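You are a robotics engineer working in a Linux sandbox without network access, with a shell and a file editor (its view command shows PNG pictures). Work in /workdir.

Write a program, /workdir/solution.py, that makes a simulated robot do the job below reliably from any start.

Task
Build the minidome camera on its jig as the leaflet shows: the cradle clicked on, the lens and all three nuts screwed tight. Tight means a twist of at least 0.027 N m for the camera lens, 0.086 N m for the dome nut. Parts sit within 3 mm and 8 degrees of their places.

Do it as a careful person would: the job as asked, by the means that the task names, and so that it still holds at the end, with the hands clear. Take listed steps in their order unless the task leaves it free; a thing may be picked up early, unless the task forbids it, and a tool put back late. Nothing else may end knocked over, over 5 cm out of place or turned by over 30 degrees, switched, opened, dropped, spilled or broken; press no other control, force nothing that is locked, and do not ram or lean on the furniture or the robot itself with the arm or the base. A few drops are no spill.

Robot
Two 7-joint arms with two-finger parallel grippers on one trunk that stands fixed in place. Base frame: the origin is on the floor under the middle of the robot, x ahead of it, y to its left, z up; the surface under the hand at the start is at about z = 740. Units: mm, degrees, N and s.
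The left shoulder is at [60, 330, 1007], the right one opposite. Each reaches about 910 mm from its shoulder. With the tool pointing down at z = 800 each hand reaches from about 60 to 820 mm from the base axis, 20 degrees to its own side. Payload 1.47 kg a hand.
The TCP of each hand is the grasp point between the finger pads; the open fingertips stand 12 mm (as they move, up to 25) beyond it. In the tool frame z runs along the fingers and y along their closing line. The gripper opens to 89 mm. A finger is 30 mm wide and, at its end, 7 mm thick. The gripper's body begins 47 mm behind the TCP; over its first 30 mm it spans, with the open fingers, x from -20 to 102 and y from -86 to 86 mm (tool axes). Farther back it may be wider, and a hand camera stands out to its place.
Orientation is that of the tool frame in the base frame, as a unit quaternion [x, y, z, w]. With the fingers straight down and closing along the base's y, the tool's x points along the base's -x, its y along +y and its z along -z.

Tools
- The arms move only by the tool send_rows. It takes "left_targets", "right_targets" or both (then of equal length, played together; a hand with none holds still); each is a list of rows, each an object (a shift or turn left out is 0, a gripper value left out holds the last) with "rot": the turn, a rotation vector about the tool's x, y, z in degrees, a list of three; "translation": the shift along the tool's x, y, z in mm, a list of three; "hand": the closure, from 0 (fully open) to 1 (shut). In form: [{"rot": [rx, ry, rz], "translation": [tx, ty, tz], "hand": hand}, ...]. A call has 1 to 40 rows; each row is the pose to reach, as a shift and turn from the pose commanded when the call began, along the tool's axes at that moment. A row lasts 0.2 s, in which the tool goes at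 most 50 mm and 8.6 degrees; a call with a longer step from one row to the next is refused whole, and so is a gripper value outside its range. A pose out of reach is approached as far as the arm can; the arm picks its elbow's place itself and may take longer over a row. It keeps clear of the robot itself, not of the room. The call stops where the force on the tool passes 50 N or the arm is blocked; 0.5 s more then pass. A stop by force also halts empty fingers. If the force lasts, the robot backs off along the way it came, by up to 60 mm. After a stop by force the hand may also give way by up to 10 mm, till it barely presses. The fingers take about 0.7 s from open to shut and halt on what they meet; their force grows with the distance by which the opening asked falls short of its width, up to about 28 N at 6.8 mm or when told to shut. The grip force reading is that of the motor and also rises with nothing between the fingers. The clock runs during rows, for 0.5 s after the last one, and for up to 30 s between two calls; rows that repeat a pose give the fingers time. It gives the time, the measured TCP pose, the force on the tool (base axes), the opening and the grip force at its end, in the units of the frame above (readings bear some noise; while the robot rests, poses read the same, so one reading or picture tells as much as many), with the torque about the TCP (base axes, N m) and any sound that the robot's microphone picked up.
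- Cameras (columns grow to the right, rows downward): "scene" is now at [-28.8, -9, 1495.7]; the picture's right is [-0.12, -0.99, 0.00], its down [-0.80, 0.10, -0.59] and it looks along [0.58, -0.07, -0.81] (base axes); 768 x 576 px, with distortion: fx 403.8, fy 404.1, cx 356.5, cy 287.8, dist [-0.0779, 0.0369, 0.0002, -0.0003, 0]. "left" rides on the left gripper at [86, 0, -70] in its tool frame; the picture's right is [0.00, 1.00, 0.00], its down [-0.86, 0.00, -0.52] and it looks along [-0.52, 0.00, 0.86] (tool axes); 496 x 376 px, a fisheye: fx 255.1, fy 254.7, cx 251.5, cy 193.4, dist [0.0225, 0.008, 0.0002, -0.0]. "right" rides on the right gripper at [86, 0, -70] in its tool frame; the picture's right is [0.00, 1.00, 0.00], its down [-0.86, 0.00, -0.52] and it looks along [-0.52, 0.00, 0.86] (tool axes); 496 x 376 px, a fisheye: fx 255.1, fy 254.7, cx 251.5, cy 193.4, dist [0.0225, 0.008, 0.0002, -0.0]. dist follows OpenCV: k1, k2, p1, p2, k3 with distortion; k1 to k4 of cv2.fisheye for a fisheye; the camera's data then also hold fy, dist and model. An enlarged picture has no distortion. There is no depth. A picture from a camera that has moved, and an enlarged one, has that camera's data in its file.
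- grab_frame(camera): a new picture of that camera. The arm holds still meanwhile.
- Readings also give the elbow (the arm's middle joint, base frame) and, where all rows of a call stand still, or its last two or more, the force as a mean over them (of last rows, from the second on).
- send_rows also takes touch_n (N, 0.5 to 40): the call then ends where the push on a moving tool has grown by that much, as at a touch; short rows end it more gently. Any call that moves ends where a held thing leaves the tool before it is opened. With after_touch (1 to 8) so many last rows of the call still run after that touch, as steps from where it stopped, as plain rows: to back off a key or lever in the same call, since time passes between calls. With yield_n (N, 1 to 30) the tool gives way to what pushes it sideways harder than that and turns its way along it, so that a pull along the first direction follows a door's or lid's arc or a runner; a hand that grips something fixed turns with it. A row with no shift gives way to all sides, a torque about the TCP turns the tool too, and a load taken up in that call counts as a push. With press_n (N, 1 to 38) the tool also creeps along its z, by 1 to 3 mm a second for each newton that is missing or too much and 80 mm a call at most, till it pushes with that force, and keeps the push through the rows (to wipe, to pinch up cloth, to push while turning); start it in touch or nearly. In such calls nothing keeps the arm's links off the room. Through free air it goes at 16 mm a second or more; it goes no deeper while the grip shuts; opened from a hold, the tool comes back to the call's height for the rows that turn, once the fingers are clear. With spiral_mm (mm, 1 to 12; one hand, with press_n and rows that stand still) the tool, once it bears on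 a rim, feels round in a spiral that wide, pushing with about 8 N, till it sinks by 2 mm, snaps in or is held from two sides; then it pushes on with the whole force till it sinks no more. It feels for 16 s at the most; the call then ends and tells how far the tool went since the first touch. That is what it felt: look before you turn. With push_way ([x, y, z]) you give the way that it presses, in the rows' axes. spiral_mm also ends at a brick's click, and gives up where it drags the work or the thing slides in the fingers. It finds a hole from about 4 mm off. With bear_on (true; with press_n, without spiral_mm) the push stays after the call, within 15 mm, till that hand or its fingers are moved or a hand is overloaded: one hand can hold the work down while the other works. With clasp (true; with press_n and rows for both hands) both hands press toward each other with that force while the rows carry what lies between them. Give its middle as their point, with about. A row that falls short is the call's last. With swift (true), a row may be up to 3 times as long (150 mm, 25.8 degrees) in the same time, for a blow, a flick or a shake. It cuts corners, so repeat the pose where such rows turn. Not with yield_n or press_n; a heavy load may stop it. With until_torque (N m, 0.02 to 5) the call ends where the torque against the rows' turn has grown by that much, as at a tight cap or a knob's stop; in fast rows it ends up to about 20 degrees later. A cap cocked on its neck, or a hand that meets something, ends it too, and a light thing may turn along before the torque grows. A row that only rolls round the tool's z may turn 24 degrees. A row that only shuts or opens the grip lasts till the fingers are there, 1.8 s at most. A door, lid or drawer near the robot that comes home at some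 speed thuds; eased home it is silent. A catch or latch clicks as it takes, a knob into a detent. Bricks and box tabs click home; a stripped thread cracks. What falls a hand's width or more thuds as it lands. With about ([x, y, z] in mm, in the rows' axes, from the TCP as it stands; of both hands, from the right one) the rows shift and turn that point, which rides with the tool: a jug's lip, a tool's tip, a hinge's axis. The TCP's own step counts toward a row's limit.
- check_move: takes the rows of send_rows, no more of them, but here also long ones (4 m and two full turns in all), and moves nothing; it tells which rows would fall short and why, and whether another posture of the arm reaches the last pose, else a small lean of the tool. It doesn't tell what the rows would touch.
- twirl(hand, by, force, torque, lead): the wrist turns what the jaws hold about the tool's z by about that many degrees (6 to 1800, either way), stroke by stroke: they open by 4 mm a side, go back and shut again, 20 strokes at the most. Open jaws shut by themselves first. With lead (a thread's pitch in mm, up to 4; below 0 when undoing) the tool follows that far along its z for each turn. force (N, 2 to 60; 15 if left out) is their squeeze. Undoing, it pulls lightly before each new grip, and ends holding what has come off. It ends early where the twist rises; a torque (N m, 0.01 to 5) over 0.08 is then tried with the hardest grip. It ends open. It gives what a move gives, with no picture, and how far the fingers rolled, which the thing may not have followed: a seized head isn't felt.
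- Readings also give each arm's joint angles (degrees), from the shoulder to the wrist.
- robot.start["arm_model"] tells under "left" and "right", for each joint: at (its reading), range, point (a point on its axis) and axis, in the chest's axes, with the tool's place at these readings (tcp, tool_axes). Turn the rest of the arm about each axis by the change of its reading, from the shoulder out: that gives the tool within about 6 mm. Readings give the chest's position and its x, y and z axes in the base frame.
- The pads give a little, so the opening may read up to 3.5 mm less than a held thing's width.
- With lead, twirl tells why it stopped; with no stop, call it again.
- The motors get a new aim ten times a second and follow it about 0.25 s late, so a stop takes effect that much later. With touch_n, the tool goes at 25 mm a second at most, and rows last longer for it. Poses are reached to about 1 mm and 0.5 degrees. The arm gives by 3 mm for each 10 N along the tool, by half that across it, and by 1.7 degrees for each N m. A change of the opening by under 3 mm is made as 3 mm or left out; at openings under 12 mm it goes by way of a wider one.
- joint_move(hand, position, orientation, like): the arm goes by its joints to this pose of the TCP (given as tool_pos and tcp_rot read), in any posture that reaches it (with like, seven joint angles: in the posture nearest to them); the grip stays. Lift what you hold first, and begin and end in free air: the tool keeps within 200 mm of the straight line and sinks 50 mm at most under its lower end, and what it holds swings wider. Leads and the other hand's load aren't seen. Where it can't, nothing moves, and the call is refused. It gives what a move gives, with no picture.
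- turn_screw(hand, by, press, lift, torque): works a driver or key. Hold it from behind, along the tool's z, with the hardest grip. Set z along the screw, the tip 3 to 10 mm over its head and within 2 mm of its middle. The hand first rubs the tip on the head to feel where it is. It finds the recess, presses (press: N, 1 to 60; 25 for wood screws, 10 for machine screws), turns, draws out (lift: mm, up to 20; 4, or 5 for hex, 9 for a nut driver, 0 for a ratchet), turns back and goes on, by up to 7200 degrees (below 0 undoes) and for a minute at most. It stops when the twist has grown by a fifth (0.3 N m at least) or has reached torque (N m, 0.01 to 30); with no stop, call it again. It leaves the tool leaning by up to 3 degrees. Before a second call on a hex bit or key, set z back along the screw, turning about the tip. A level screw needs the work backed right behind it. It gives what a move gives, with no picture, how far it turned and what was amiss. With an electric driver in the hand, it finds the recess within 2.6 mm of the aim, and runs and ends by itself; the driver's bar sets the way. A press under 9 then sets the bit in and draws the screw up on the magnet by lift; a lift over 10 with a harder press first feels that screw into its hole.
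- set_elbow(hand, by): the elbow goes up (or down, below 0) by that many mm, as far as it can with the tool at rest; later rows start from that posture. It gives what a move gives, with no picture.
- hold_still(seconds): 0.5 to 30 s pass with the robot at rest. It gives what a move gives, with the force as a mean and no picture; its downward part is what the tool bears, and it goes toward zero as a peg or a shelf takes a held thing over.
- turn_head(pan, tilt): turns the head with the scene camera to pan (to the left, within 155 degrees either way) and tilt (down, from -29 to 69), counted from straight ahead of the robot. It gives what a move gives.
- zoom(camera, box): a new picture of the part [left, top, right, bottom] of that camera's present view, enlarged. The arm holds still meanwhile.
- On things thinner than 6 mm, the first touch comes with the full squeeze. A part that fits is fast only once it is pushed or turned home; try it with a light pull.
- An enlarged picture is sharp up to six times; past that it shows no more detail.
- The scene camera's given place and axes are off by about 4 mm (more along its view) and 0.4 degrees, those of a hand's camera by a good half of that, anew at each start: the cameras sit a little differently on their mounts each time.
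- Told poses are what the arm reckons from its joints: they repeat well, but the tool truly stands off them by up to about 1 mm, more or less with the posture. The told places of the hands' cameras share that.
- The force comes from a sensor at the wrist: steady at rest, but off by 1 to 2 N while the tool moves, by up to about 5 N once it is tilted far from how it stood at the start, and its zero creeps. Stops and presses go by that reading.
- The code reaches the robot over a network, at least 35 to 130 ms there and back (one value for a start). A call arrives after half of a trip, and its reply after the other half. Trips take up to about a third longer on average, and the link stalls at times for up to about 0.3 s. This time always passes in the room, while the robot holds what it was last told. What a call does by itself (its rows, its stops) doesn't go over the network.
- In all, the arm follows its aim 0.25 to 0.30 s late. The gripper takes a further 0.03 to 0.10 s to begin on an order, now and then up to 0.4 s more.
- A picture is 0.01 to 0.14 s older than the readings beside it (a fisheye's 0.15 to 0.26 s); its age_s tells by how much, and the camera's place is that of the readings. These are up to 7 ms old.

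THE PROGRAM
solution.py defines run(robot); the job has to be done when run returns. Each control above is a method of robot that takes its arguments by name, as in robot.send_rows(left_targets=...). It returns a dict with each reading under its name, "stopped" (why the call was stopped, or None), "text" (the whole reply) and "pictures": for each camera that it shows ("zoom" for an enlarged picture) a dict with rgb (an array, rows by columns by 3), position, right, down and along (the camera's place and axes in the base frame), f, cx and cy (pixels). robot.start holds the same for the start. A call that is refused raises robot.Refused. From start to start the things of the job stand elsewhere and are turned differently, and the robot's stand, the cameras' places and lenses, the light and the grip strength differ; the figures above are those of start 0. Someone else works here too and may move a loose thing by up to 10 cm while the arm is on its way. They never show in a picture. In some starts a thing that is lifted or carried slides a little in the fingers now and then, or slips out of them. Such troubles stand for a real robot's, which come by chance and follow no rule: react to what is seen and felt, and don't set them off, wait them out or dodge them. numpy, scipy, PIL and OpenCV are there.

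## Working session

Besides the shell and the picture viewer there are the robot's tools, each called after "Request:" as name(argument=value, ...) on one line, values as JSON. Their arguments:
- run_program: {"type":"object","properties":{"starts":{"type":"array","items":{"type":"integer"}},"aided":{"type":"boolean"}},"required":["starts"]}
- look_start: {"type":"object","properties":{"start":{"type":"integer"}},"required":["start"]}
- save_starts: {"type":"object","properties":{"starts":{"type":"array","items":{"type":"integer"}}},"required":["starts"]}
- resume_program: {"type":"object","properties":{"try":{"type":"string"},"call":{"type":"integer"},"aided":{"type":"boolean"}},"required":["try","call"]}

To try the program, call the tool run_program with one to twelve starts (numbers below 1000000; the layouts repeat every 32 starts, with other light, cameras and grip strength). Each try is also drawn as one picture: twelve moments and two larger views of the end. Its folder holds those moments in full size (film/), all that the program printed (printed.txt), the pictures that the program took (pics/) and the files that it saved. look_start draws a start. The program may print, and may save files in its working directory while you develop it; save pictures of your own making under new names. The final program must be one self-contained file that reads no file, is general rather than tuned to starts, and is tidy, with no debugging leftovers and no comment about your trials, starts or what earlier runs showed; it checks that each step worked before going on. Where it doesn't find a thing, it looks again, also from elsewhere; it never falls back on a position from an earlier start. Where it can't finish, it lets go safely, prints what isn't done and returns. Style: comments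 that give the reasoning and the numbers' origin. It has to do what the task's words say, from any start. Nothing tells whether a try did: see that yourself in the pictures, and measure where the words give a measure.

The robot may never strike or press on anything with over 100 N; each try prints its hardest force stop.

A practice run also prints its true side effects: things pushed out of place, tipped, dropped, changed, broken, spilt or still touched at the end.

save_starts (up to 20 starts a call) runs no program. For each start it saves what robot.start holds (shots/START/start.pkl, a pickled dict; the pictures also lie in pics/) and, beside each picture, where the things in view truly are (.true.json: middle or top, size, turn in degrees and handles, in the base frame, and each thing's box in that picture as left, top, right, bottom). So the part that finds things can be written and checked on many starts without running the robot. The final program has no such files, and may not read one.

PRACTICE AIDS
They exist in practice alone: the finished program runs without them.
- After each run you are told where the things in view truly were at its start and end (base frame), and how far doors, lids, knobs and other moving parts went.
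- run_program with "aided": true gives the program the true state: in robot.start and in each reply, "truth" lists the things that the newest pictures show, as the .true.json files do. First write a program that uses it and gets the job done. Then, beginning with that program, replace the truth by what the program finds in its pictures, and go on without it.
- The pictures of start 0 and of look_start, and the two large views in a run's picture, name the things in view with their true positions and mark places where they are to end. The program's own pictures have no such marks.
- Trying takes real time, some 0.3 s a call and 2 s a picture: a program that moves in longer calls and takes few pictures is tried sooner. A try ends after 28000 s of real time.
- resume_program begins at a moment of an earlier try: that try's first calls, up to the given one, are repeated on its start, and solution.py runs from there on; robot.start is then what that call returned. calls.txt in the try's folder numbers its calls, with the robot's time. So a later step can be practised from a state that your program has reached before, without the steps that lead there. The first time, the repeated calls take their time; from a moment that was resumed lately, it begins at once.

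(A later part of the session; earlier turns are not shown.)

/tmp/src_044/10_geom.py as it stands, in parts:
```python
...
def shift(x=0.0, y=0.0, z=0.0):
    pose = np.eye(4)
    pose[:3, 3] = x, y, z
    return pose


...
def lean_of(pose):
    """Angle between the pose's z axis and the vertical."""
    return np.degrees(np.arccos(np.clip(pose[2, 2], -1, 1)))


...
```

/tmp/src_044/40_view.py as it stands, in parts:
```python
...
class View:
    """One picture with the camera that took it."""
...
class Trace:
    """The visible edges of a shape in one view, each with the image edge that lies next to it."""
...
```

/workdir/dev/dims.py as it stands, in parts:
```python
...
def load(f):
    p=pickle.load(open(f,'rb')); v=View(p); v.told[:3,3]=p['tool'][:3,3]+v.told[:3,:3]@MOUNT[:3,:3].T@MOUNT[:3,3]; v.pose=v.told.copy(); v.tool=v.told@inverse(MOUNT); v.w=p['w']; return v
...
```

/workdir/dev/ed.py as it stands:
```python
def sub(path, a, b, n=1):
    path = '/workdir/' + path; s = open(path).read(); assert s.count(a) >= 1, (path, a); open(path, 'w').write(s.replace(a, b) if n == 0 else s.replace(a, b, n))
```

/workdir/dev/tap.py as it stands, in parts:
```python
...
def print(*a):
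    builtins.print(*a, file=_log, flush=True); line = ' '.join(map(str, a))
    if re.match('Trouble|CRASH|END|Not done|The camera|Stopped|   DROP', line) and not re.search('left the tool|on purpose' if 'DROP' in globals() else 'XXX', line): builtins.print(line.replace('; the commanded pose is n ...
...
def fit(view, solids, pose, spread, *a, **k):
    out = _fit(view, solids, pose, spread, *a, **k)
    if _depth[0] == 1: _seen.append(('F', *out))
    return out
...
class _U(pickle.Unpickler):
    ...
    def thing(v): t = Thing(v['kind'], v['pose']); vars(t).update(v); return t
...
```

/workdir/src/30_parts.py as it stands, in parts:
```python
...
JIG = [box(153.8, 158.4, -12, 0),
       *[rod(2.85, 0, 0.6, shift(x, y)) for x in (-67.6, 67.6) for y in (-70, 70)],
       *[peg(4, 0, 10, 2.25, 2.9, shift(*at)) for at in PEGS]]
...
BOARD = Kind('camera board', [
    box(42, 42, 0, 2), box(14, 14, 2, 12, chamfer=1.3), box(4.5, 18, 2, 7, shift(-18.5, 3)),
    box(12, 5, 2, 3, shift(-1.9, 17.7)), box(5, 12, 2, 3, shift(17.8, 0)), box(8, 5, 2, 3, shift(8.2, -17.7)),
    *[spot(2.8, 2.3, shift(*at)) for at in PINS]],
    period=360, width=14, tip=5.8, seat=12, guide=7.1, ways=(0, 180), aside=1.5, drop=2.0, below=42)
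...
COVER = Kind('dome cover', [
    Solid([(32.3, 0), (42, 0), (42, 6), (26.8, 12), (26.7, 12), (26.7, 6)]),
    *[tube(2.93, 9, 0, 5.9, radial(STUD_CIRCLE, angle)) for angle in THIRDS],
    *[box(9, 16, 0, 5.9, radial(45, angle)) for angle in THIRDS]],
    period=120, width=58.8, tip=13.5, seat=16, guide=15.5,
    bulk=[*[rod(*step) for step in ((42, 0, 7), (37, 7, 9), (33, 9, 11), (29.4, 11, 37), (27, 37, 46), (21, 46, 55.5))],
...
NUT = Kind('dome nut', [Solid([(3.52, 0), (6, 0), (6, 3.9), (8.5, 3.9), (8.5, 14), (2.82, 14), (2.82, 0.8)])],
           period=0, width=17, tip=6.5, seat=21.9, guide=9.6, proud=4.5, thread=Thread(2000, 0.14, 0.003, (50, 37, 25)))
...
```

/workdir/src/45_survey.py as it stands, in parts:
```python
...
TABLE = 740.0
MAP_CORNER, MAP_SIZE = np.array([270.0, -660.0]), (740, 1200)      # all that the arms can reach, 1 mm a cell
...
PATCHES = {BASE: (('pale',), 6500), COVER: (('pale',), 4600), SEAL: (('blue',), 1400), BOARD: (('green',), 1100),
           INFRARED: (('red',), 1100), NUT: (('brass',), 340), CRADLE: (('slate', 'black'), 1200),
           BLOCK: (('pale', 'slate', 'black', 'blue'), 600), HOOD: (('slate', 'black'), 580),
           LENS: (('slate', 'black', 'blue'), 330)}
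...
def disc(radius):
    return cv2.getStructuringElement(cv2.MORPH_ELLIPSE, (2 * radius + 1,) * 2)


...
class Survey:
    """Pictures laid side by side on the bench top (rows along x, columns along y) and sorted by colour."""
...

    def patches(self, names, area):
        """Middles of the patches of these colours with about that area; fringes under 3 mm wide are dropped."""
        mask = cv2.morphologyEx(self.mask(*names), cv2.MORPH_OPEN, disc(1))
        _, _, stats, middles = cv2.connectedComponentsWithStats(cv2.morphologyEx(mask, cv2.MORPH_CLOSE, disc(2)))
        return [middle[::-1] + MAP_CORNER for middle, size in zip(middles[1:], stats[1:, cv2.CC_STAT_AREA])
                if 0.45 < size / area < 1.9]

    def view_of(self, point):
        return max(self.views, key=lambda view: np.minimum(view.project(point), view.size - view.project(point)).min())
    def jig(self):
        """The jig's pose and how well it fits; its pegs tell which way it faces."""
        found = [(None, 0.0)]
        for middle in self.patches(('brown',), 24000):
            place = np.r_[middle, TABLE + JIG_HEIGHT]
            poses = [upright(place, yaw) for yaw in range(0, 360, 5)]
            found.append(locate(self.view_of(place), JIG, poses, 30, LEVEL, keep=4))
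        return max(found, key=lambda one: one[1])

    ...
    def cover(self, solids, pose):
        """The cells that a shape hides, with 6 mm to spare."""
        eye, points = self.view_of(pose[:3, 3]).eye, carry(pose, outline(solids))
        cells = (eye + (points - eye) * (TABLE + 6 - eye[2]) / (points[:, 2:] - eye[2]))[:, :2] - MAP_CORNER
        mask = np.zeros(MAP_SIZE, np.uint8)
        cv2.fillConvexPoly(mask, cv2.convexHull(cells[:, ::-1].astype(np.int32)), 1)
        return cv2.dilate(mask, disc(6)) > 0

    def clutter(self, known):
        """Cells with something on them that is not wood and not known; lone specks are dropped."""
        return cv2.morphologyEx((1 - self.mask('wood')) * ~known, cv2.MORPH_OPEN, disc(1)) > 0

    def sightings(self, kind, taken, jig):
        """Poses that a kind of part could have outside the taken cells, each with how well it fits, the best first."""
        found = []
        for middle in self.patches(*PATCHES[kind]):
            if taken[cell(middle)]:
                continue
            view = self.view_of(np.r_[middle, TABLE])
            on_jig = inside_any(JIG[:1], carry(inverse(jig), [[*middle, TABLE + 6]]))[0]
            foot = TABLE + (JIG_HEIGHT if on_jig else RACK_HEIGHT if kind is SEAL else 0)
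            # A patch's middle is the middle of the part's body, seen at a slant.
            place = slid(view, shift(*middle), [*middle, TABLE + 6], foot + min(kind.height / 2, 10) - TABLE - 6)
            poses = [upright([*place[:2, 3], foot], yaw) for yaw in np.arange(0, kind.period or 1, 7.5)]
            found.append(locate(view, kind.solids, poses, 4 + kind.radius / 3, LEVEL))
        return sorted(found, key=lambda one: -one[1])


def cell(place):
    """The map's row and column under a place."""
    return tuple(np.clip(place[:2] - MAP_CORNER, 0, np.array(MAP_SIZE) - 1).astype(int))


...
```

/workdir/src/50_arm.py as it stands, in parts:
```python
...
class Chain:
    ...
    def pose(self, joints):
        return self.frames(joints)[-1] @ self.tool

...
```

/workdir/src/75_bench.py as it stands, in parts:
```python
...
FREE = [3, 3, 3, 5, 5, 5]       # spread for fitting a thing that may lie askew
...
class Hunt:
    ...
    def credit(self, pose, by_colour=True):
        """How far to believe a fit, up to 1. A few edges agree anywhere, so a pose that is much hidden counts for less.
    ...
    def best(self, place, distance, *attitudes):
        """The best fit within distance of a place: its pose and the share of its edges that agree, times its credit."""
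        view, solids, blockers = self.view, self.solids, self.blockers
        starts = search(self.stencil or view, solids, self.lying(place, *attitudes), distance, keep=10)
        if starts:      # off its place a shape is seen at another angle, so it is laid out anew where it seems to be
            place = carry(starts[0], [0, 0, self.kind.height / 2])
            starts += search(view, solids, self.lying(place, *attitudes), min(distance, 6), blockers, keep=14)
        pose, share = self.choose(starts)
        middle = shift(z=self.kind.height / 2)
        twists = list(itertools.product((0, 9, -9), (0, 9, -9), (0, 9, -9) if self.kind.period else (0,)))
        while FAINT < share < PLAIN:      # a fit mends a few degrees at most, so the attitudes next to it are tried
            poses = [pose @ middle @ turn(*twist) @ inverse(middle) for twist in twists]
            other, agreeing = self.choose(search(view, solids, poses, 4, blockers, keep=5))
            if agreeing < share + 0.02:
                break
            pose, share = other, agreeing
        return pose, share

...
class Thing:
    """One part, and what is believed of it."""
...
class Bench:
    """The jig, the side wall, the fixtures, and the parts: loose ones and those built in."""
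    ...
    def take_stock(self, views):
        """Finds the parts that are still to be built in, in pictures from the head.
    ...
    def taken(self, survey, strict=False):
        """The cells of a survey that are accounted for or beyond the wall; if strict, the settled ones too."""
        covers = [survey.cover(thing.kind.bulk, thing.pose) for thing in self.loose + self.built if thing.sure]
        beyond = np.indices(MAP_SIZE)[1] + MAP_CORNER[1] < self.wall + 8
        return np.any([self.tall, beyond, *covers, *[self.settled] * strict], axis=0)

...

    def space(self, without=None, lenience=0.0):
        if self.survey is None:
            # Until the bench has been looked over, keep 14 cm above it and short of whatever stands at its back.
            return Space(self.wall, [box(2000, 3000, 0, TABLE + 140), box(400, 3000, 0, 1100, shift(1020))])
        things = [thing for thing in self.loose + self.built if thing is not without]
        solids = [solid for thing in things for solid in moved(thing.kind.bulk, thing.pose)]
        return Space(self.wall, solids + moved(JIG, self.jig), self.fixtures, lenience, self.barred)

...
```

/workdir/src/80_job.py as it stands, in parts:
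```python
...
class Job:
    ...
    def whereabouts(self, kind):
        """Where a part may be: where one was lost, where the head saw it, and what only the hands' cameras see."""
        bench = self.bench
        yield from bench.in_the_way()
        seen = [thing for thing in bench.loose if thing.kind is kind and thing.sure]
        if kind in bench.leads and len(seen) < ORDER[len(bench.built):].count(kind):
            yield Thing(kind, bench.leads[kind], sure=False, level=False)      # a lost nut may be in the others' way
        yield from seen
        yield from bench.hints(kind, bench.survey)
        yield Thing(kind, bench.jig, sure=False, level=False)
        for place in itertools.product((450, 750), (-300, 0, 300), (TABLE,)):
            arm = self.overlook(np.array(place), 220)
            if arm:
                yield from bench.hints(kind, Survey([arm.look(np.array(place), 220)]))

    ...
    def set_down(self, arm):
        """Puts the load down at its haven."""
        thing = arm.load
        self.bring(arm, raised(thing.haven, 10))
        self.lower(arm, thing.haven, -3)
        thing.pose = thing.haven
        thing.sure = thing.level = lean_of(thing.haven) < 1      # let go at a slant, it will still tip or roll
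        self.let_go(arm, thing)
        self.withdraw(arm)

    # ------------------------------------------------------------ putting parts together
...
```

```bash
cd /workdir && ls -d runs/046*; for d in runs/046*; do echo $d; grep -E "stock|Trouble|==" $d/log.txt | cut -c1-220 | head -40; done; cat dev/lib.py | head -50
```

```text
runs/046_start33
runs/046_start39
runs/046_start33
== find_jig after call 0 t 0 real 0
   stock base(394,85) cover(663,-210) ring(751,151) board(624,213) ir(790,-151) nut(578,-407) nut(776,-365) nut(505,-362) cradle(564,256) block(531,335) hood(492,-311) lens(671,105)  wall -485
== feel_bench right after call 18 t 18 real 35
== feel_bench left after call 26 t 39 real 44
== rescue ir after call 63 t 109 real 92
   stock base(394,85) cover(663,-210) ring(751,151) board(624,213) ir(419,-195) nut(578,-407) nut(776,-365) nut(505,-362) cradle(564,256) block(531,335) hood(492,-311) lens(671,105)  wall -485
   stock base(394,85) cover(663,-210) ring(751,151) board(624,213) ir(425,-197) nut(578,-407) nut(776,-365) nut(506,-362) cradle(564,256) block(531,335) hood(492,-311) lens(671,105)  wall -485
== rescue cover after call 152 t 286 real 304
   stock base(394,85) ring(751,151) board(624,213) ir(425,-197) nut(578,-407) nut(776,-365) nut(505,-362) cradle(564,256) block(531,335) hood(492,-311) lens(671,105) MISSING wall -485
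Trouble: the dome cover is nowhere to be seen
   stock base(394,85) ring(751,151) board(624,213) ir(425,-197) nut(578,-407) nut(776,-365) nut(505,-362) cradle(564,256) block(531,335) hood(492,-311) lens(671,105) MISSING wall -485
Trouble: the dome cover is nowhere to be seen
   stock base(394,85) ring(751,151) board(624,213) ir(425,-197) nut(578,-407) nut(776,-365) nut(505,-362) cradle(564,256) block(531,335) hood(492,-311) lens(671,105) MISSING wall -485
Trouble: the dome cover is nowhere to be seen
   stock base(394,85) ring(751,151) board(624,213) ir(425,-197) nut(578,-407) nut(776,-365) nut(505,-362) cradle(564,256) block(531,335) hood(492,-311) lens(671,105) MISSING wall -485
Trouble: the dome cover is nowhere to be seen
   stock base(394,85) ring(751,151) board(624,213) ir(425,-197) nut(578,-407) nut(776,-365) nut(505,-362) cradle(564,256) block(531,335) hood(492,-311) lens(671,105) MISSING wall -485
Trouble: the dome cover is nowhere to be seen
   stock base(394,85) ring(751,151) board(624,213) ir(425,-197) nut(578,-407) nut(776,-365) nut(505,-362) cradle(564,256) block(531,335) hood(492,-311) lens(671,105) MISSING wall -485
Trouble: the dome cover is nowhere to be seen
runs/046_start39
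== find_jig after call 0 t 0 real 0
   stock base(609,277) cover(565,-297) ring(748,151) board(656,143) ir(717,-373) nut(439,-319) nut(634,-161) nut(777,-101) cradle(785,365) block(509,14) hood(610,-429) lens(746,-39)  wall -486
== feel_bench right after call 17 t 17 real 36
== feel_bench left after call 25 t 39 real 45
== rescue ir after call 48 t 79 real 69
   stock base(609,277) cover(565,-297) ring(748,151) board(656,143) ir(439,-172) nut(439,-319) nut(777,-101) nut(634,-161) cradle(785,365) block(509,14) hood(610,-429) lens(746,-39)  wall -486
   stock base(609,277) cover(565,-297) ring(748,151) board(656,143) ir(426,-197) nut(439,-319) nut(634,-161) nut(777,-101) cradle(785,365) block(509,14) hood(610,-429) lens(746,-39)  wall -486
Trouble (topple) the dome cover is not where it was
== rescue cover after call 101 t 206 real 273
   stock base(609,277) cover(496,-278) ring(748,151) board(656,143) ir(426,-197) nut(439,-319) nut(634,-161) nut(777,-101) cradle(785,365) block(509,14) hood(610,-429) lens(746,-39)  wall -486
== rescue board after call 159 t 294 real 382
   stock base(609,277) cover(496,-278) ring(748,151) ir(426,-197) nut(439,-319) nut(634,-161) nut(777,-101) cradle(785,365) block(509,14) hood(610,-429) lens(440,105) MISSING wall -486
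Trouble: the camera board is nowhere to be seen
   stock base(609,277) cover(496,-278) ring(748,151) ir(426,-197) nut(439,-319) nut(634,-161) nut(777,-101) cradle(785,365) block(509,14) hood(610,-429) lens(440,105) MISSING wall -486
Trouble: the camera board is nowhere to be seen
   stock base(609,277) cover(496,-278) ring(748,151) ir(426,-197) nut(439,-319) nut(634,-161) nut(777,-101) cradle(785,365) block(509,14) hood(610,-429) lens(746,-39) MISSING wall -486
Trouble: the camera board is not where it was
   stock base(609,277) cover(496,-278) ring(748,151) ir(426,-197) nut(439,-319) nut(634,-161) nut(777,-101) cradle(785,365) block(509,14) hood(610,-429) lens(746,-39) board?(413,133)  wall -486
   stock base(609,277) cover(496,-278) ring(748,151) board(354,124) ir(426,-197) nut(439,-319) nut(634,-161) nut(777,-101) cradle(785,365) block(509,14) hood(610,-429) lens(746,-39)  wall -486
import glob, pickle, os, time, json
from scipy.optimize import least_squares
_here = os.path.dirname(os.path.abspath(__file__))
for _f in sorted(glob.glob(_here + '/../src/[0-9]*.py')): exec(compile(open(_f).read(), _f, 'exec'))
np.set_printoptions(precision=2, suppress=True, linewidth=170)
def draw(view, items, k=1):
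    im = cv2.resize(view.rgb[:, :, ::-1], None, fx=k, fy=k, interpolation=cv2.INTER_CUBIC)
    for solids, pose, blockers in items:
        t = Trace(view, solids, pose, blockers)
        if not len(t.points): continue
        t.match(pose, 1.5)
        for p, w, o in zip(t.pixels, t.weight, t.offset):
            cv2.circle(im, tuple(np.round(((p + .5) * k - .5) * 16).astype(int)), 14, (0, 255, 0) if w > 0 and abs(o) < 1.2 else (0, 0, 255), -1, cv2.LINE_AA, 4)
    return im
def mosaic(ims, cols, out):
    H = max(i.shape[0] for i in ims); W = max(i.shape[1] for i in ims)
    M = np.zeros((H * ((len(ims) + cols - 1) // cols), W * cols, 3), np.uint8)
    for k, im in enumerate(ims): M[k // cols * H:k // cols * H + im.shape[0], k % cols * W:k % cols * W + im.shape[1]] = im
    cv2.imwrite(out, M)
def load_view(path):
    d = pickle.load(open(path, 'rb'))
    v = View(dict(rgb=d['rgb'], right=d['pose'][:3, 0], down=d['pose'][:3, 1], along=d['pose'][:3, 2], position=d['pose'][:3, 3], f=d['focus'][0], fy=d['focus'][1], cx=d['centre'][0], cy=d['centre'][1]))
    return v, d, [Solid(*b) for b in d['blockers']]
SHAPES = {(k.name.split()[-1] if k is not INFRARED else 'ir'): k.solids for k in ORDER}; SHAPES['jig'] = JIG
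KK = {(k.name.split()[-1] if k is not INFRARED else 'ir'): k for k in ORDER}
def things_in(blockers):
    """recovers the known things from recorded blockers"""
    out = []
    for s in blockers:
        for k in set(ORDER):
            f = k.solids[1 if k is CRADLE else 2 if k is BLOCK else 0]
            if f.profile.shape == s.profile.shape and np.allclose(f.profile, s.profile, atol=0.9) and np.allclose(f.core, s.core): out.append(Thing(k, s.at @ inverse(f.at)))
    return out
def alike_in(blockers, kind):
    b = Bench(0); b.built = things_in(blockers); return b.alike(Thing(kind, b.built[-1].pose if b.built else np.eye(4)))
_TINT = {}
def tint_of(case):
    run = case.split('/')[0]
    if run not in _TINT:
        fs = sorted(glob.glob('/workdir/runs/%s/v*.pkl' % run)); ds = [pickle.load(open(f, 'rb')) for f in fs[:40]]
        _TINT[run] = np.median([np.median(log_colour(d['rgb'].astype(np.float32)), axis=(0, 1))[1:] for d in ds if d['at'][2, 3] < 745 and d['name'] != 'jig'] or [[0.18, -0.35]], axis=0)
    return _TINT[run]
def new_rests(rests):
    rests = np.array(rests, float)
    return rests[:2] if len(rests) == 4 and rests[2] == 760 else np.r_[740, np.arange(752, rests[-1] + 5, 12)] if len(rests) > 2 and rests[2] == 760 else rests
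```

```bash
cd /workdir && cat dev/offline.py | head -40; ls runs/046_start33/map* | head -8; ls runs/046_start33/pics | sed -n '1,200p' | tr '\n' ' ' | cut -c1-1500
```

```text
"""offline Job from saved states: exec(open('dev/offline.py').read()); job = offline_job('025_start9', '9_stop')"""
__file__ = '/workdir/dev/lib.py'
exec(open('/workdir/dev/lib.py').read())
_t = open('/workdir/dev/tap.py').read(); exec(_t[_t.index('KINDS = '):_t.index('def load_state')])
def offline_job(folder, name):
    d = read_state(folder, name)
    class R: start = d['start']; Refused = KeyError
    job = Job(R); fill_state(job, d); return job
runs/046_start33/map018.jpg
runs/046_start33/map074.jpg
runs/046_start33/map105.jpg
runs/046_start33/map165.jpg
runs/046_start33/map202.jpg
runs/046_start33/map243.jpg
runs/046_start33/map280.jpg
runs/046_start33/map317.jpg
000_left.json 000_left.png 000_right.json 000_right.png 000_scene.json 000_scene.png 006_scene.json 006_scene.png 007_zoom.json 007_zoom.png 008_zoom.json 008_zoom.png 009_zoom.json 009_zoom.png 010_zoom.json 010_zoom.png 011_zoom.json 011_zoom.png 012_zoom.json 012_zoom.png 013_zoom.json 013_zoom.png 014_zoom.json 014_zoom.png 019_zoom.json 019_zoom.png 020_zoom.json 020_zoom.png 024_zoom.json 024_zoom.png 035_zoom.json 035_zoom.png 047_zoom.json 047_zoom.png 050_zoom.json 050_zoom.png 065_zoom.json 065_zoom.png 067_zoom.json 067_zoom.png 081_scene.json 081_scene.png 082_zoom.json 082_zoom.png 083_zoom.json 083_zoom.png 084_zoom.json 084_zoom.png 085_zoom.json 085_zoom.png 086_zoom.json 086_zoom.png 087_zoom.json 087_zoom.png 088_zoom.json 088_zoom.png 089_zoom.json 089_zoom.png 093_zoom.json 093_zoom.png 094_zoom.json 094_zoom.png 098_zoom.json 098_zoom.png 100_zoom.json 100_zoom.png 116_scene.json 116_scene.png 117_zoom.json 117_zoom.png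 118_zoom.json 118_zoom.png 119_zoom.json 119_zoom.png 120_zoom.json 120_zoom.png 121_zoom.json 121_zoom.png 122_zoom.json 122_zoom.png 123_zoom.json 123_zoom.png 124_zoom.json 124_zoom.png 128_zoom.json 128_zoom.png 129_zoom.json 129_zoom.png 133_zoom.json 133_zoom.png 135_zoom.json 135_zoom.png 149_zoom.json 149_zoom.png 151_zoom.json 151_zoom.png 166_zoom.json 166_zoom.png 168_zoom.json 168_zoom.png 184_scene.json 184_scene.png 185_zoom.json 185_zoom.png 186_zoom.json 186_zoom.png 187_zoom.json 187_zoom.png 188_zoom.json 188_zoom.png 189
```

```bash
cd /workdir && python3 -c "
import cv2
a=cv2.imread('runs/046_start33/map165.jpg'); b=cv2.imread('runs/046_start33/map018.jpg')
print(a.shape)
import numpy as np
cv2.imwrite('pics/a.png', np.vstack([b[200:560,500:1000],a[200:560,500:1000]]))
"
```

```text
(740, 1200, 3)
```

View /workdir/pics/a.png

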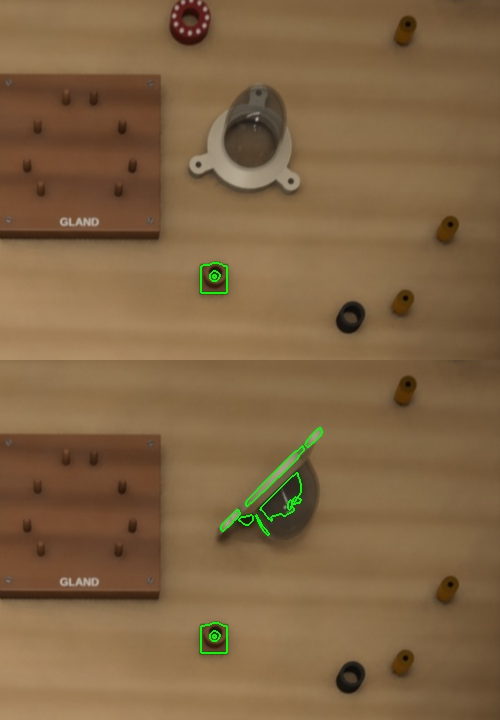

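```bash
cd /workdir && cp -r src /tmp/src_046 && cat > /tmp/e1.py <<'EOF'
exec(open('dev/ed.py').read())
sub('src/45_survey.py', '''    def patches(self, names, area):
        """Middles of the patches of these colours with about that area; fringes under 3 mm wide are dropped."""
        mask = cv2.morphologyEx(self.mask(*names), cv2.MORPH_OPEN, disc(1))
        _, _, stats, middles = cv2.connectedComponentsWithStats(cv2.morphologyEx(mask, cv2.MORPH_CLOSE, disc(2)))
        return [middle[::-1] + MAP_CORNER for middle, size in zip(middles[1:], stats[1:, cv2.CC_STAT_AREA])
                if 0.45 < size / area < 1.9]

''', '')
sub('src/45_survey.py', '''for middle in self.patches(('brown',), 24000):''', '''for middle in patches(self.mask('brown'), 24000):''')
sub('src/45_survey.py', '''        found = []
        for middle in self.patches(*PATCHES[kind]):
''', '''        found, (colours, area) = [], PATCHES[kind]
        for middle in patches(self.mask(*colours), area):
''')
sub('src/45_survey.py', '''def cell(place):''', '''def patches(mask, area, least=0.45):
    """Middles of a map's patches with about that area, the largest first; fringes under 3 mm wide are dropped."""
    mask = cv2.morphologyEx(np.uint8(mask), cv2.MORPH_OPEN, disc(1))
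    _, _, stats, middles = cv2.connectedComponentsWithStats(cv2.morphologyEx(mask, cv2.MORPH_CLOSE, disc(2)))
    sizes = stats[1:, cv2.CC_STAT_AREA] / area
    return [middles[k + 1, ::-1] + MAP_CORNER for k in np.argsort(-sizes) if least < sizes[k] < 1.9]


def cell(place):''')
sub('src/75_bench.py', '''    def space(self, without=None, lenience=0.0):''', '''    def oddities(self, kind):
        """Whatever else is new on the bench: a part that stands on its edge shows little of its colour."""
        new = self.survey.clutter(self.taken(self.survey, strict=True) | self.survey.cover(JIG, self.jig))
        return [Thing(kind, shift(*middle, TABLE), sure=False, level=False)
                for middle in patches(new, PATCHES[kind][1], least=0.1)[:3]]

    def space(self, without=None, lenience=0.0):''')
sub('src/80_job.py', '''        yield Thing(kind, bench.jig, sure=False, level=False)
''', '''        yield Thing(kind, bench.jig, sure=False, level=False)
        yield from bench.oddities(kind)
''')
sub('src/80_job.py', '''        thing.sure = thing.level = lean_of(thing.haven) < 1      # let go at a slant, it will still tip or roll
''', '''        thing.sure = thing.level = lean_of(thing.haven) < 1
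        if not thing.sure:      # let go at a slant, it will still tip or roll
            self.bench.leads[thing.kind] = thing.pose
''')
EOF
python3 /tmp/e1.py && grep -n "patches" src/* dev/*.py | cut -c1-160; awk 'length > 120 {print FILENAME": "FNR": "length}' src/*
```

```text
src/45_survey.py:103:        for middle in patches(self.mask('brown'), 24000):
src/45_survey.py:130:        for middle in patches(self.mask(*colours), area):
src/45_survey.py:143:def patches(mask, area, least=0.45):
src/45_survey.py:144:    """Middles of a map's patches with about that area, the largest first; fringes under 3 mm wide are dropped."""
src/75_bench.py:163:        Kinds whose patches look alike are told apart by their edges, the most telling shapes first. What fits
src/75_bench.py:205:        """The likeliest places for a missing part: new patches of its colour, then old ones of about its shape."""
src/75_bench.py:214:                for middle in patches(new, PATCHES[kind][1], least=0.1)[:3]]
src/75_bench.py: 68: 122
src/80_job.py: 282: 122
```

```bash
cd /workdir && ls runs/046_start33/state* runs/046_start39/state*; cat runs/046_start33/pics/185_zoom.json | head -c 700; ls runs/046_start39/pics | grep scene.png; sed -n 1,40p src/40_view.py
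```

```text
{"position": [-25.0, -10.7, 1501.1], "right": [-0.1386, -0.9904, 0.0], "down": [-0.7587, 0.1062, -0.6427], "along": [0.6365, -0.0891, -0.7661], "f": 1517.4, "cx": -289.1, "cy": 127.6, "age_s": 0.032}000_scene.png
006_scene.png
062_scene.png
097_scene.png
122_scene.png
187_scene.png
226_scene.png
265_scene.png
298_scene.png
335_scene.png
# ---------------------------------------------------------------- pictures and model fitting

def camera_pose(picture):
    pose = np.eye(4)
    pose[:3] = np.column_stack([picture[key] for key in ('right', 'down', 'along', 'position')])
    pose[:3, :3] = Rotation.from_matrix(pose[:3, :3]).as_matrix()
    return pose


class View:
    """One picture with the camera that took it."""

    def __init__(self, picture):
        self.rgb = picture['rgb']
        self.pose = camera_pose(picture)
        self.focus = np.array([picture['f'], picture.get('fy', picture['f'])])
        self.centre = np.array([picture['cx'], picture['cy']])
        self.model, self.dist = picture.get('model'), picture.get('dist')
        self.size = np.array(self.rgb.shape[1::-1])
        self.smooth = cv2.GaussianBlur(self.rgb.astype(np.float32), (0, 0), 0.9)
        # Most of any picture is plain surface, so its median slope is the slope that grain alone gives.
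        self.grain = float(np.median(np.linalg.norm(self.smooth[2:] - self.smooth[:-2], axis=2))) / 2
        self.silhouettes = False       # set where only the outline of black, convex shapes is to be used

    @property
    def eye(self):
        return self.pose[:3, 3]

    def project(self, points, pose=None):
        local = carry(inverse(self.pose if pose is None else pose), np.atleast_2d(points))
        flat = local[:, :2] / np.maximum(local[:, 2:], 1e-3)
        if self.model == 'fisheye':
            off = np.hypot(*local[:, :2].T)[:, None] + 1e-9
            angle = np.arctan2(off, local[:, 2:])
            flat = local[:, :2] / off * angle * np.polyval([*self.dist[::-1], 1], angle ** 2)
        elif self.model:
            flat *= np.polyval([self.dist[4], self.dist[1], self.dist[0], 1], (flat ** 2).sum(axis=1))[:, None]
        return flat * self.focus + self.centre

    def shows(self, pixels, margin=0):ls: cannot access 'runs/046_start33/state*': No such file or directory
ls: cannot access 'runs/046_start39/state*': No such file or directory
```

```bash
cd /workdir && cat > /tmp/t_odd.py <<'EOF'
__file__='/workdir/dev/lib.py'
exec(open('/workdir/dev/lib.py').read())
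from PIL import Image
def views_at(run, n):
    out=[]
    for k in range(n+1,n+9):
        d=json.load(open('runs/%s/pics/%03d_zoom.json'%(run,k))); d['rgb']=np.array(Image.open('runs/%s/pics/%03d_zoom.png'%(run,k)).convert('RGB')); out.append(View(d))
    return out
for run,n,kind in (('046_start33',184,COVER),('046_start39',187,BOARD),('046_start33',116,NUT)):
    v=views_at(run,6); b=Bench(-480); b.jig=Survey(v).jig()[0]; b.take_stock(v)
    b.take_stock(views_at(run,n))
    print(run,[(t.kind.name.split()[-1],t.sure) for t in b.loose],[t.pose[:2,3] for t in b.oddities(kind)])
EOF
python3 /tmp/t_odd.py; sed -n 64,69p src/75_bench.py; sed -n 282p src/80_job.py
```

```text
046_start33 [('base', True), ('ring', True), ('board', True), ('ring', True), ('nut', True), ('nut', True), ('nut', True), ('cradle', True), ('block', True), ('hood', True), ('lens', True)] [array([ 676.23, -238.86]), array([ 708.96, -239.56])]
046_start39 [('base', True), ('cover', True), ('ring', True), ('ring', True), ('nut', True), ('nut', True), ('nut', True), ('cradle', True), ('block', True), ('hood', True), ('lens', True)] [array([756.2 , -36.99])]
046_start33 [('base', True), ('cover', True), ('ring', True), ('board', True), ('ring', True), ('nut', True), ('nut', True), ('nut', True), ('cradle', True), ('block', True), ('hood', True), ('lens', True)] []
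    def choose(self, starts):
        """The best of the fits from some poses; of two that agree about as well, the one with more edges."""
        fits = [fit(self.view, self.solids, start, FREE, self.blockers) for start in starts]
        return max([(pose, share * self.credit(pose)) for pose, share in fits], default=(None, 0.0),
                   key=lambda found: found[1] * len(Trace(self.view, self.solids, found[0], self.blockers).points) ** 0.2)

        """Slides the load clear of the jig's pegs. Where it sticks, a steady pull makes it creep; the grip bears 25 N."""
```

```bash
cd /workdir && cat > /tmp/e2.py <<'EOF'
exec(open('dev/ed.py').read())
sub('src/75_bench.py', '''        fits = [fit(self.view, self.solids, start, FREE, self.blockers) for start in starts]
        return max([(pose, share * self.credit(pose)) for pose, share in fits], default=(None, 0.0),
                   key=lambda found: found[1] * len(Trace(self.view, self.solids, found[0], self.blockers).points) ** 0.2)
''', '''        view, solids, blockers = self.view, self.solids, self.blockers
        fits = [fit(view, solids, start, FREE, blockers) for start in starts]
        return max([(pose, share * self.credit(pose)) for pose, share in fits], default=(None, 0.0),
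                   key=lambda found: found[1] * len(Trace(view, solids, found[0], blockers).points) ** 0.2)
''')
sub('src/80_job.py', '''"""Slides the load clear of the jig's pegs. Where it sticks, a steady pull makes it creep; the grip bears 25 N."""''', '''"""Slides the load clear of the jig's pegs. If it sticks, it creeps under a steady pull; the grip bears 25 N."""''')
EOF
python3 /tmp/e2.py; awk 'length > 120 {print FILENAME": "FNR": "length}' src/*; python3 dev/build.py dev/tap.py dev/tail_fast.py
```

```text
2313 lines
```

Request:
run_program(starts=[0,8,9,10,11,12,13,15])

```text
start 0: the program ran to its end; ended at 552 s after 355 calls; force stops 0; side effects: none; picture: runs/047_start0/film.png
truly, at the start (base frame, mm): dome base middle [450.0, -53.0, 756.0], turned 93.0 degrees; blue sealing ring middle [748.0, 151.0, 754.0], turned -90.0 degrees; camera board middle [607.0, 177.0, 746.0], turned -30.0 degrees; sensor block middle [340.0, 188.0, 750.0], turned 99.0 degrees; infrared ring middle [361.0, -315.0, 744.0], turned -104.0 degrees; lens hood middle [840.0, -314.0, 745.0], turned -23.0 degrees; dome cover middle [746.0, -187.0, 768.0], turned -73.0 degrees; sensor cradle middle [541.0, 70.0, 749.0], turned 94.0 degrees; camera lens middle [558.0, -299.0, 749.0], turned 53.0 degrees; dome nut middle [711.0, -382.0, 747.0], turned -92.0 degrees; dome nut middle [666.0, -344.0, 747.0], turned -66.0 degrees; dome nut middle [577.0, -159.0, 747.0], turned 57.0 degrees
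truly, at the end (base frame, mm): dome base middle [650.0, -40.0, 768.0], turned -90.0 degrees; blue sealing ring middle [648.0, -41.0, 766.0], turned -90.0 degrees; camera board middle [648.0, -40.0, 770.0], turned -92.0 degrees; sensor block middle [648.0, -40.0, 788.0], turned 87.0 degrees; infrared ring middle [649.0, -39.0, 797.0], turned -89.0 degrees; lens hood middle [648.0, -40.0, 807.0], turned -3.0 degrees; dome cover middle [659.0, -40.0, 796.0], turned -90.0 degrees; sensor cradle middle [648.0, -40.0, 776.0], turned 88.0 degrees; camera lens middle [648.0, -40.0, 803.0], turned 81.0 degrees; dome nut middle [702.0, -40.0, 786.0], turned -87.0 degrees; dome nut middle [621.0, -87.0, 786.0], turned -33.0 degrees; dome nut middle [621.0, 7.0, 786.0], turned -46.0 degrees
The camera is built.
END t 552 real 716

start 8: the program ran to its end; ended at 680 s after 441 calls; force stops 0; side effects: none; picture: runs/047_start8/film.png
truly, at the start (base frame, mm): dome base middle [450.0, 67.0, 756.0], turned -60.0 degrees; blue sealing ring middle [748.0, 51.0, 754.0], turned -90.0 degrees; camera board middle [786.0, -145.0, 746.0], turned -24.0 degrees; sensor block middle [773.0, 174.0, 750.0], turned -13.0 degrees; infrared ring middle [612.0, -433.0, 744.0], turned 110.0 degrees; lens hood middle [671.0, -509.0, 745.0], turned 128.0 degrees; dome cover middle [481.0, -96.0, 768.0], turned -105.0 degrees; sensor cradle middle [595.0, 121.0, 749.0], turned 71.0 degrees; camera lens middle [667.0, 41.0, 749.0], turned -22.0 degrees; dome nut middle [769.0, -257.0, 747.0], turned 96.0 degrees; dome nut middle [746.0, -296.0, 747.0], turned -86.0 degrees; dome nut middle [691.0, -351.0, 747.0], turned 100.0 degrees; yellow network plug middle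 [662.0, 326.0, 746.0], turned -90.0 degrees; green power plug middle [660.0, 391.0, 746.0], turned -90.0 degrees; drying sachet carton middle [878.0, -514.0, 757.0], turned -152.0 degrees; green power lead middle [579.0, 469.0, 743.0]
truly, at the end (base frame, mm): dome base middle [651.0, -139.0, 768.0], turned -90.0 degrees; blue sealing ring middle [648.0, -139.0, 766.0], turned -90.0 degrees; camera board middle [649.0, -139.0, 770.0], turned -91.0 degrees; sensor block middle [649.0, -139.0, 788.0], turned -91.0 degrees; infrared ring middle [650.0, -139.0, 797.0], turned 152.0 degrees; lens hood middle [650.0, -138.0, 807.0], turned 131.0 degrees; dome cover middle [660.0, -139.0, 796.0], turned -90.0 degrees; sensor cradle middle [649.0, -139.0, 776.0], turned -1.0 degrees; camera lens middle [649.0, -139.0, 803.0], turned -38.0 degrees; dome nut middle [622.0, -186.0, 786.0], turned 132.0 degrees; dome nut middle [703.0, -139.0, 786.0], turned -22.0 degrees; dome nut middle [622.0, -92.0, 786.0], turned 24.0 degrees
Trouble: the fingers, at 0.0 mm, do not hold the camera board
Trouble: the fingers, at 0.0 mm, do not hold the camera board
Trouble: the dome nut is not where it was
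The camera is built.
END t 680 real 904

start 9: the program ran to its end; ended at 574 s after 368 calls; force stops 0; side effects: none; picture: runs/047_start9/film.png
truly, at the start (base frame, mm): dome base middle [433.0, 50.0, 756.0], turned 47.0 degrees; blue sealing ring middle [748.0, 151.0, 754.0], turned -90.0 degrees; camera board middle [638.0, 239.0, 746.0], turned 103.0 degrees; sensor block middle [572.0, 186.0, 750.0], turned -63.0 degrees; infrared ring middle [608.0, -360.0, 744.0], turned -81.0 degrees; lens hood middle [801.0, -297.0, 745.0], turned -92.0 degrees; dome cover middle [719.0, -185.0, 768.0], turned 17.0 degrees; sensor cradle middle [567.0, 288.0, 749.0], turned 131.0 degrees; camera lens middle [681.0, -287.0, 749.0], turned -120.0 degrees; dome nut middle [615.0, -276.0, 747.0], turned -51.0 degrees; dome nut middle [773.0, -74.0, 747.0], turned 107.0 degrees; dome nut middle [585.0, -197.0, 747.0], turned 45.0 degrees; yellow network plug middle [662.0, 426.0, 746.0], turned -90.0 degrees; green power plug middle [660.0, 491.0, 746.0], turned -90.0 degrees
truly, at the end (base frame, mm): dome base middle [651.0, -39.0, 768.0], turned -90.0 degrees; blue sealing ring middle [649.0, -40.0, 766.0], turned -90.0 degrees; camera board middle [649.0, -39.0, 770.0], turned -90.0 degrees; sensor block middle [650.0, -38.0, 788.0], turned -90.0 degrees; infrared ring middle [650.0, -38.0, 797.0], turned -60.0 degrees; lens hood middle [650.0, -39.0, 807.0], turned -63.0 degrees; dome cover middle [644.0, -29.0, 796.0], turned 30.0 degrees; sensor cradle middle [649.0, -39.0, 776.0], turned 90.0 degrees; camera lens middle [650.0, -38.0, 803.0], turned -91.0 degrees; dome nut middle [703.0, -39.0, 786.0], turned -75.0 degrees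; dome nut middle [621.0, -86.0, 786.0], turned 126.0 degrees; dome nut middle [622.0, 8.0, 786.0], turned 131.0 degrees
The camera is built.
END t 574 real 770

start 10: the program ran to its end; ended at 589 s after 362 calls; force stops 0; side effects: none; picture: runs/047_start10/film.png
truly, at the start (base frame, mm): dome base middle [508.0, 143.0, 756.0], turned 18.0 degrees; blue sealing ring middle [748.0, 151.0, 754.0], turned -90.0 degrees; camera board middle [743.0, -32.0, 754.0], turned 27.0 degrees; sensor block middle [678.0, 217.0, 750.0], turned 3.0 degrees; infrared ring middle [430.0, -352.0, 744.0], turned 138.0 degrees; lens hood middle [781.0, -255.0, 745.0], turned -130.0 degrees; dome cover middle [655.0, -227.0, 768.0], turned 1.0 degrees; sensor cradle middle [547.0, 332.0, 749.0], turned -52.0 degrees; camera lens middle [411.0, -133.0, 749.0], turned 109.0 degrees; dome nut middle [478.0, -106.0, 747.0], turned 130.0 degrees; dome nut middle [770.0, -120.0, 747.0], turned 49.0 degrees; dome nut middle [756.0, -159.0, 747.0], turned -125.0 degrees; yellow network plug middle [661.0, 426.0, 746.0], turned -90.0 degrees; green power plug middle [660.0, 491.0, 746.0], turned -90.0 degrees
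truly, at the end (base frame, mm): dome base middle [651.0, -39.0, 768.0], turned -90.0 degrees; blue sealing ring middle [649.0, -40.0, 766.0], turned -90.0 degrees; camera board middle [649.0, -39.0, 770.0], turned -92.0 degrees; sensor block middle [649.0, -39.0, 788.0], turned -3.0 degrees; infrared ring middle [649.0, -38.0, 797.0], turned 150.0 degrees; lens hood middle [649.0, -39.0, 807.0], turned -99.0 degrees; dome cover middle [644.0, -29.0, 796.0], turned 29.0 degrees; sensor cradle middle [649.0, -39.0, 776.0], turned -92.0 degrees; camera lens middle [649.0, -39.0, 803.0], turned 104.0 degrees; dome nut middle [621.0, -86.0, 786.0], turned 139.0 degrees; dome nut middle [622.0, 8.0, 786.0], turned 130.0 degrees; dome nut middle [703.0, -39.0, 786.0], turned 155.0 degrees
The camera is built.
END t 589 real 787

start 11: the program ran to its end; ended at 573 s after 361 calls; force stops 0; side effects: none; picture: runs/047_start11/film.png
truly, at the start (base frame, mm): dome base middle [459.0, 137.0, 756.0], turned -157.0 degrees; blue sealing ring middle [748.0, 151.0, 754.0], turned -90.0 degrees; camera board middle [364.0, 342.0, 746.0], turned 88.0 degrees; sensor block middle [645.0, 305.0, 750.0], turned 51.0 degrees; infrared ring middle [502.0, 10.0, 744.0], turned 55.0 degrees; lens hood middle [568.0, -304.0, 745.0], turned -144.0 degrees; dome cover middle [739.0, -225.0, 768.0], turned 98.0 degrees; sensor cradle middle [661.0, 95.0, 749.0], turned -92.0 degrees; camera lens middle [796.0, -25.0, 749.0], turned -89.0 degrees; dome nut middle [444.0, -6.0, 747.0], turned 9.0 degrees; dome nut middle [590.0, -167.0, 747.0], turned -111.0 degrees; dome nut middle [521.0, -216.0, 747.0], turned -82.0 degrees; yellow network plug middle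 [662.0, 426.0, 746.0], turned -90.0 degrees
truly, at the end (base frame, mm): dome base middle [650.0, -38.0, 768.0], turned -90.0 degrees; blue sealing ring middle [648.0, -39.0, 766.0], turned -90.0 degrees; camera board middle [649.0, -38.0, 770.0], turned -91.0 degrees; sensor block middle [649.0, -38.0, 788.0], turned -1.0 degrees; infrared ring middle [650.0, -38.0, 797.0], turned 31.0 degrees; lens hood middle [649.0, -38.0, 807.0], turned -113.0 degrees; dome cover middle [643.0, -47.0, 796.0], turned 150.0 degrees; sensor cradle middle [649.0, -38.0, 776.0], turned -91.0 degrees; camera lens middle [649.0, -38.0, 803.0], turned -75.0 degrees; dome nut middle [621.0, 8.0, 786.0], turned 59.0 degrees; dome nut middle [702.0, -38.0, 786.0], turned -151.0 degrees; dome nut middle [621.0, -85.0, 786.0], turned -122.0 degrees
The camera is built.
END t 573 real 778

start 12: the program ran to its end; ended at 694 s after 420 calls; force stops 0; side effects: none; picture: runs/047_start12/film.png
truly, at the start (base frame, mm): dome base middle [472.0, -34.0, 756.0], turned 30.0 degrees; blue sealing ring middle [748.0, 151.0, 754.0], turned -90.0 degrees; camera board middle [541.0, 216.0, 746.0], turned 100.0 degrees; sensor block middle [899.0, 297.0, 750.0], turned 140.0 degrees; infrared ring middle [368.0, -216.0, 744.0], turned 171.0 degrees; lens hood middle [532.0, -211.0, 745.0], turned 138.0 degrees; dome cover middle [667.0, -222.0, 768.0], turned -150.0 degrees; sensor cradle middle [547.0, 146.0, 749.0], turned 154.0 degrees; camera lens middle [508.0, -264.0, 749.0], turned -40.0 degrees; dome nut middle [607.0, -411.0, 747.0], turned -42.0 degrees; dome nut middle [432.0, -194.0, 747.0], turned -25.0 degrees; dome nut middle [758.0, -348.0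, 747.0], turned -180.0 degrees
truly, at the end (base frame, mm): dome base middle [651.0, -39.0, 768.0], turned -90.0 degrees; blue sealing ring middle [649.0, -40.0, 766.0], turned -90.0 degrees; camera board middle [649.0, -39.0, 770.0], turned -91.0 degrees; sensor block middle [649.0, -38.0, 788.0], turned 89.0 degrees; infrared ring middle [650.0, -38.0, 797.0], turned 180.0 degrees; lens hood middle [650.0, -39.0, 807.0], turned 136.0 degrees; dome cover middle [660.0, -39.0, 796.0], turned -91.0 degrees; sensor cradle middle [649.0, -39.0, 776.0], turned 89.0 degrees; camera lens middle [649.0, -38.0, 803.0], turned -25.0 degrees; dome nut middle [622.0, 8.0, 786.0], turned -11.0 degrees; dome nut middle [622.0, -86.0, 786.0], turned -2.0 degrees; dome nut middle [703.0, -39.0, 786.0], turned 155.0 degrees
The camera is built.
END t 694 real 932

start 13: the program ran to its end; ended at 616 s after 378 calls; force stops 0; side effects: none; picture: runs/047_start13/film.png
truly, at the start (base frame, mm): dome base middle [445.0, -121.0, 756.0], turned 163.0 degrees; blue sealing ring middle [748.0, 51.0, 754.0], turned -90.0 degrees; camera board middle [640.0, 147.0, 746.0], turned 22.0 degrees; sensor block middle [657.0, 12.0, 750.0], turned 164.0 degrees; infrared ring middle [600.0, -416.0, 744.0], turned 124.0 degrees; lens hood middle [664.0, -342.0, 745.0], turned -33.0 degrees; dome cover middle [481.0, -488.0, 768.0], turned -21.0 degrees; sensor cradle middle [783.0, 253.0, 749.0], turned -76.0 degrees; camera lens middle [775.0, -180.0, 749.0], turned 104.0 degrees; dome nut middle [718.0, -280.0, 747.0], turned -1.0 degrees; dome nut middle [770.0, -546.0, 747.0], turned -106.0 degrees; dome nut middle [586.0, -261.0, 747.0], turned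 88.0 degrees; yellow network plug middle [661.0, 326.0, 746.0], turned -90.0 degrees; drying sachet carton middle [878.0, -514.0, 757.0], turned -152.0 degrees
truly, at the end (base frame, mm): dome base middle [650.0, -138.0, 768.0], turned -90.0 degrees; blue sealing ring middle [648.0, -138.0, 766.0], turned -117.0 degrees; camera board middle [648.0, -138.0, 770.0], turned -92.0 degrees; sensor block middle [648.0, -138.0, 788.0], turned 87.0 degrees; infrared ring middle [649.0, -138.0, 797.0], turned 151.0 degrees; lens hood middle [647.0, -138.0, 807.0], turned -21.0 degrees; dome cover middle [643.0, -128.0, 796.0], turned 30.0 degrees; sensor cradle middle [648.0, -138.0, 776.0], turned 178.0 degrees; camera lens middle [648.0, -138.0, 803.0], turned 102.0 degrees; dome nut middle [621.0, -185.0, 786.0], turned 18.0 degrees; dome nut middle [702.0, -138.0, 786.0], turned -67.0 degrees; dome nut middle [621.0, -91.0, 786.0], turned -12.0 degrees
Trouble: the camera board is not where it was
The camera is built.
END t 616 real 858

start 15: the program ran to its end; ended at 1941 s after 1254 calls; force stops 0; side effects: none; picture: runs/047_start15/film.png
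truly, at the start (base frame, mm): dome base middle [409.0, -13.0, 756.0], turned -54.0 degrees; blue sealing ring middle [748.0, 151.0, 754.0], turned -90.0 degrees; camera board middle [625.0, 176.0, 746.0], turned -74.0 degrees; sensor block middle [391.0, 184.0, 750.0], turned -137.0 degrees; infrared ring middle [383.0, -158.0, 744.0], turned -162.0 degrees; lens hood middle [713.0, -337.0, 745.0], turned -11.0 degrees; dome cover middle [707.0, -202.0, 768.0], turned -42.0 degrees; sensor cradle middle [498.0, 140.0, 749.0], turned 20.0 degrees; camera lens middle [610.0, -304.0, 749.0], turned -178.0 degrees; dome nut middle [473.0, -206.0, 747.0], turned 77.0 degrees; dome nut middle [549.0, -257.0, 747.0], turned 126.0 degrees; dome nut middle [797.0, 34.0, 747.0], turned -136.0 degrees
truly, at the end (base frame, mm): dome base middle [650.0, -40.0, 768.0], turned -90.0 degrees; blue sealing ring middle [648.0, -41.0, 766.0], turned -90.0 degrees; camera board middle [648.0, -40.0, 770.0], turned -90.0 degrees; sensor block middle [649.0, -39.0, 788.0], turned -180.0 degrees; infrared ring middle [649.0, -40.0, 797.0], turned -180.0 degrees; lens hood middle [649.0, -39.0, 807.0], turned 16.0 degrees; dome cover middle [643.0, -31.0, 796.0], turned 30.0 degrees; sensor cradle middle [648.0, -40.0, 776.0], turned 0.0 degrees; camera lens middle [649.0, -39.0, 803.0], turned -147.0 degrees; dome nut middle [702.0, -39.0, 786.0], turned 45.0 degrees; dome nut middle [583.0, -51.0, 759.0], turned 100.0 degrees; dome nut middle [621.0, 7.0, 786.0], turned 165.0 degrees; leaflet middle [942.0, -34.0, 873.0], turned -88.0 degrees
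Trouble: the sensor block is not where it was
Trouble: the dome nut is not where it was put
Trouble: the dome nut is not where it was put
Trouble: the dome nut is not where it was put
Trouble: the dome nut is not where it was put
Trouble: the dome nut is not where it was put
Trouble: stopped in row 10 (right hand): the held thing left the tool
Trouble: the dome nut is not where it was
Trouble: the dome nut is not where it was
Trouble: the dome nut is not where it was
Trouble: the dome nut is not where it was put
Trouble: the dome nut is not where it was
END t 1941 real 3000
```

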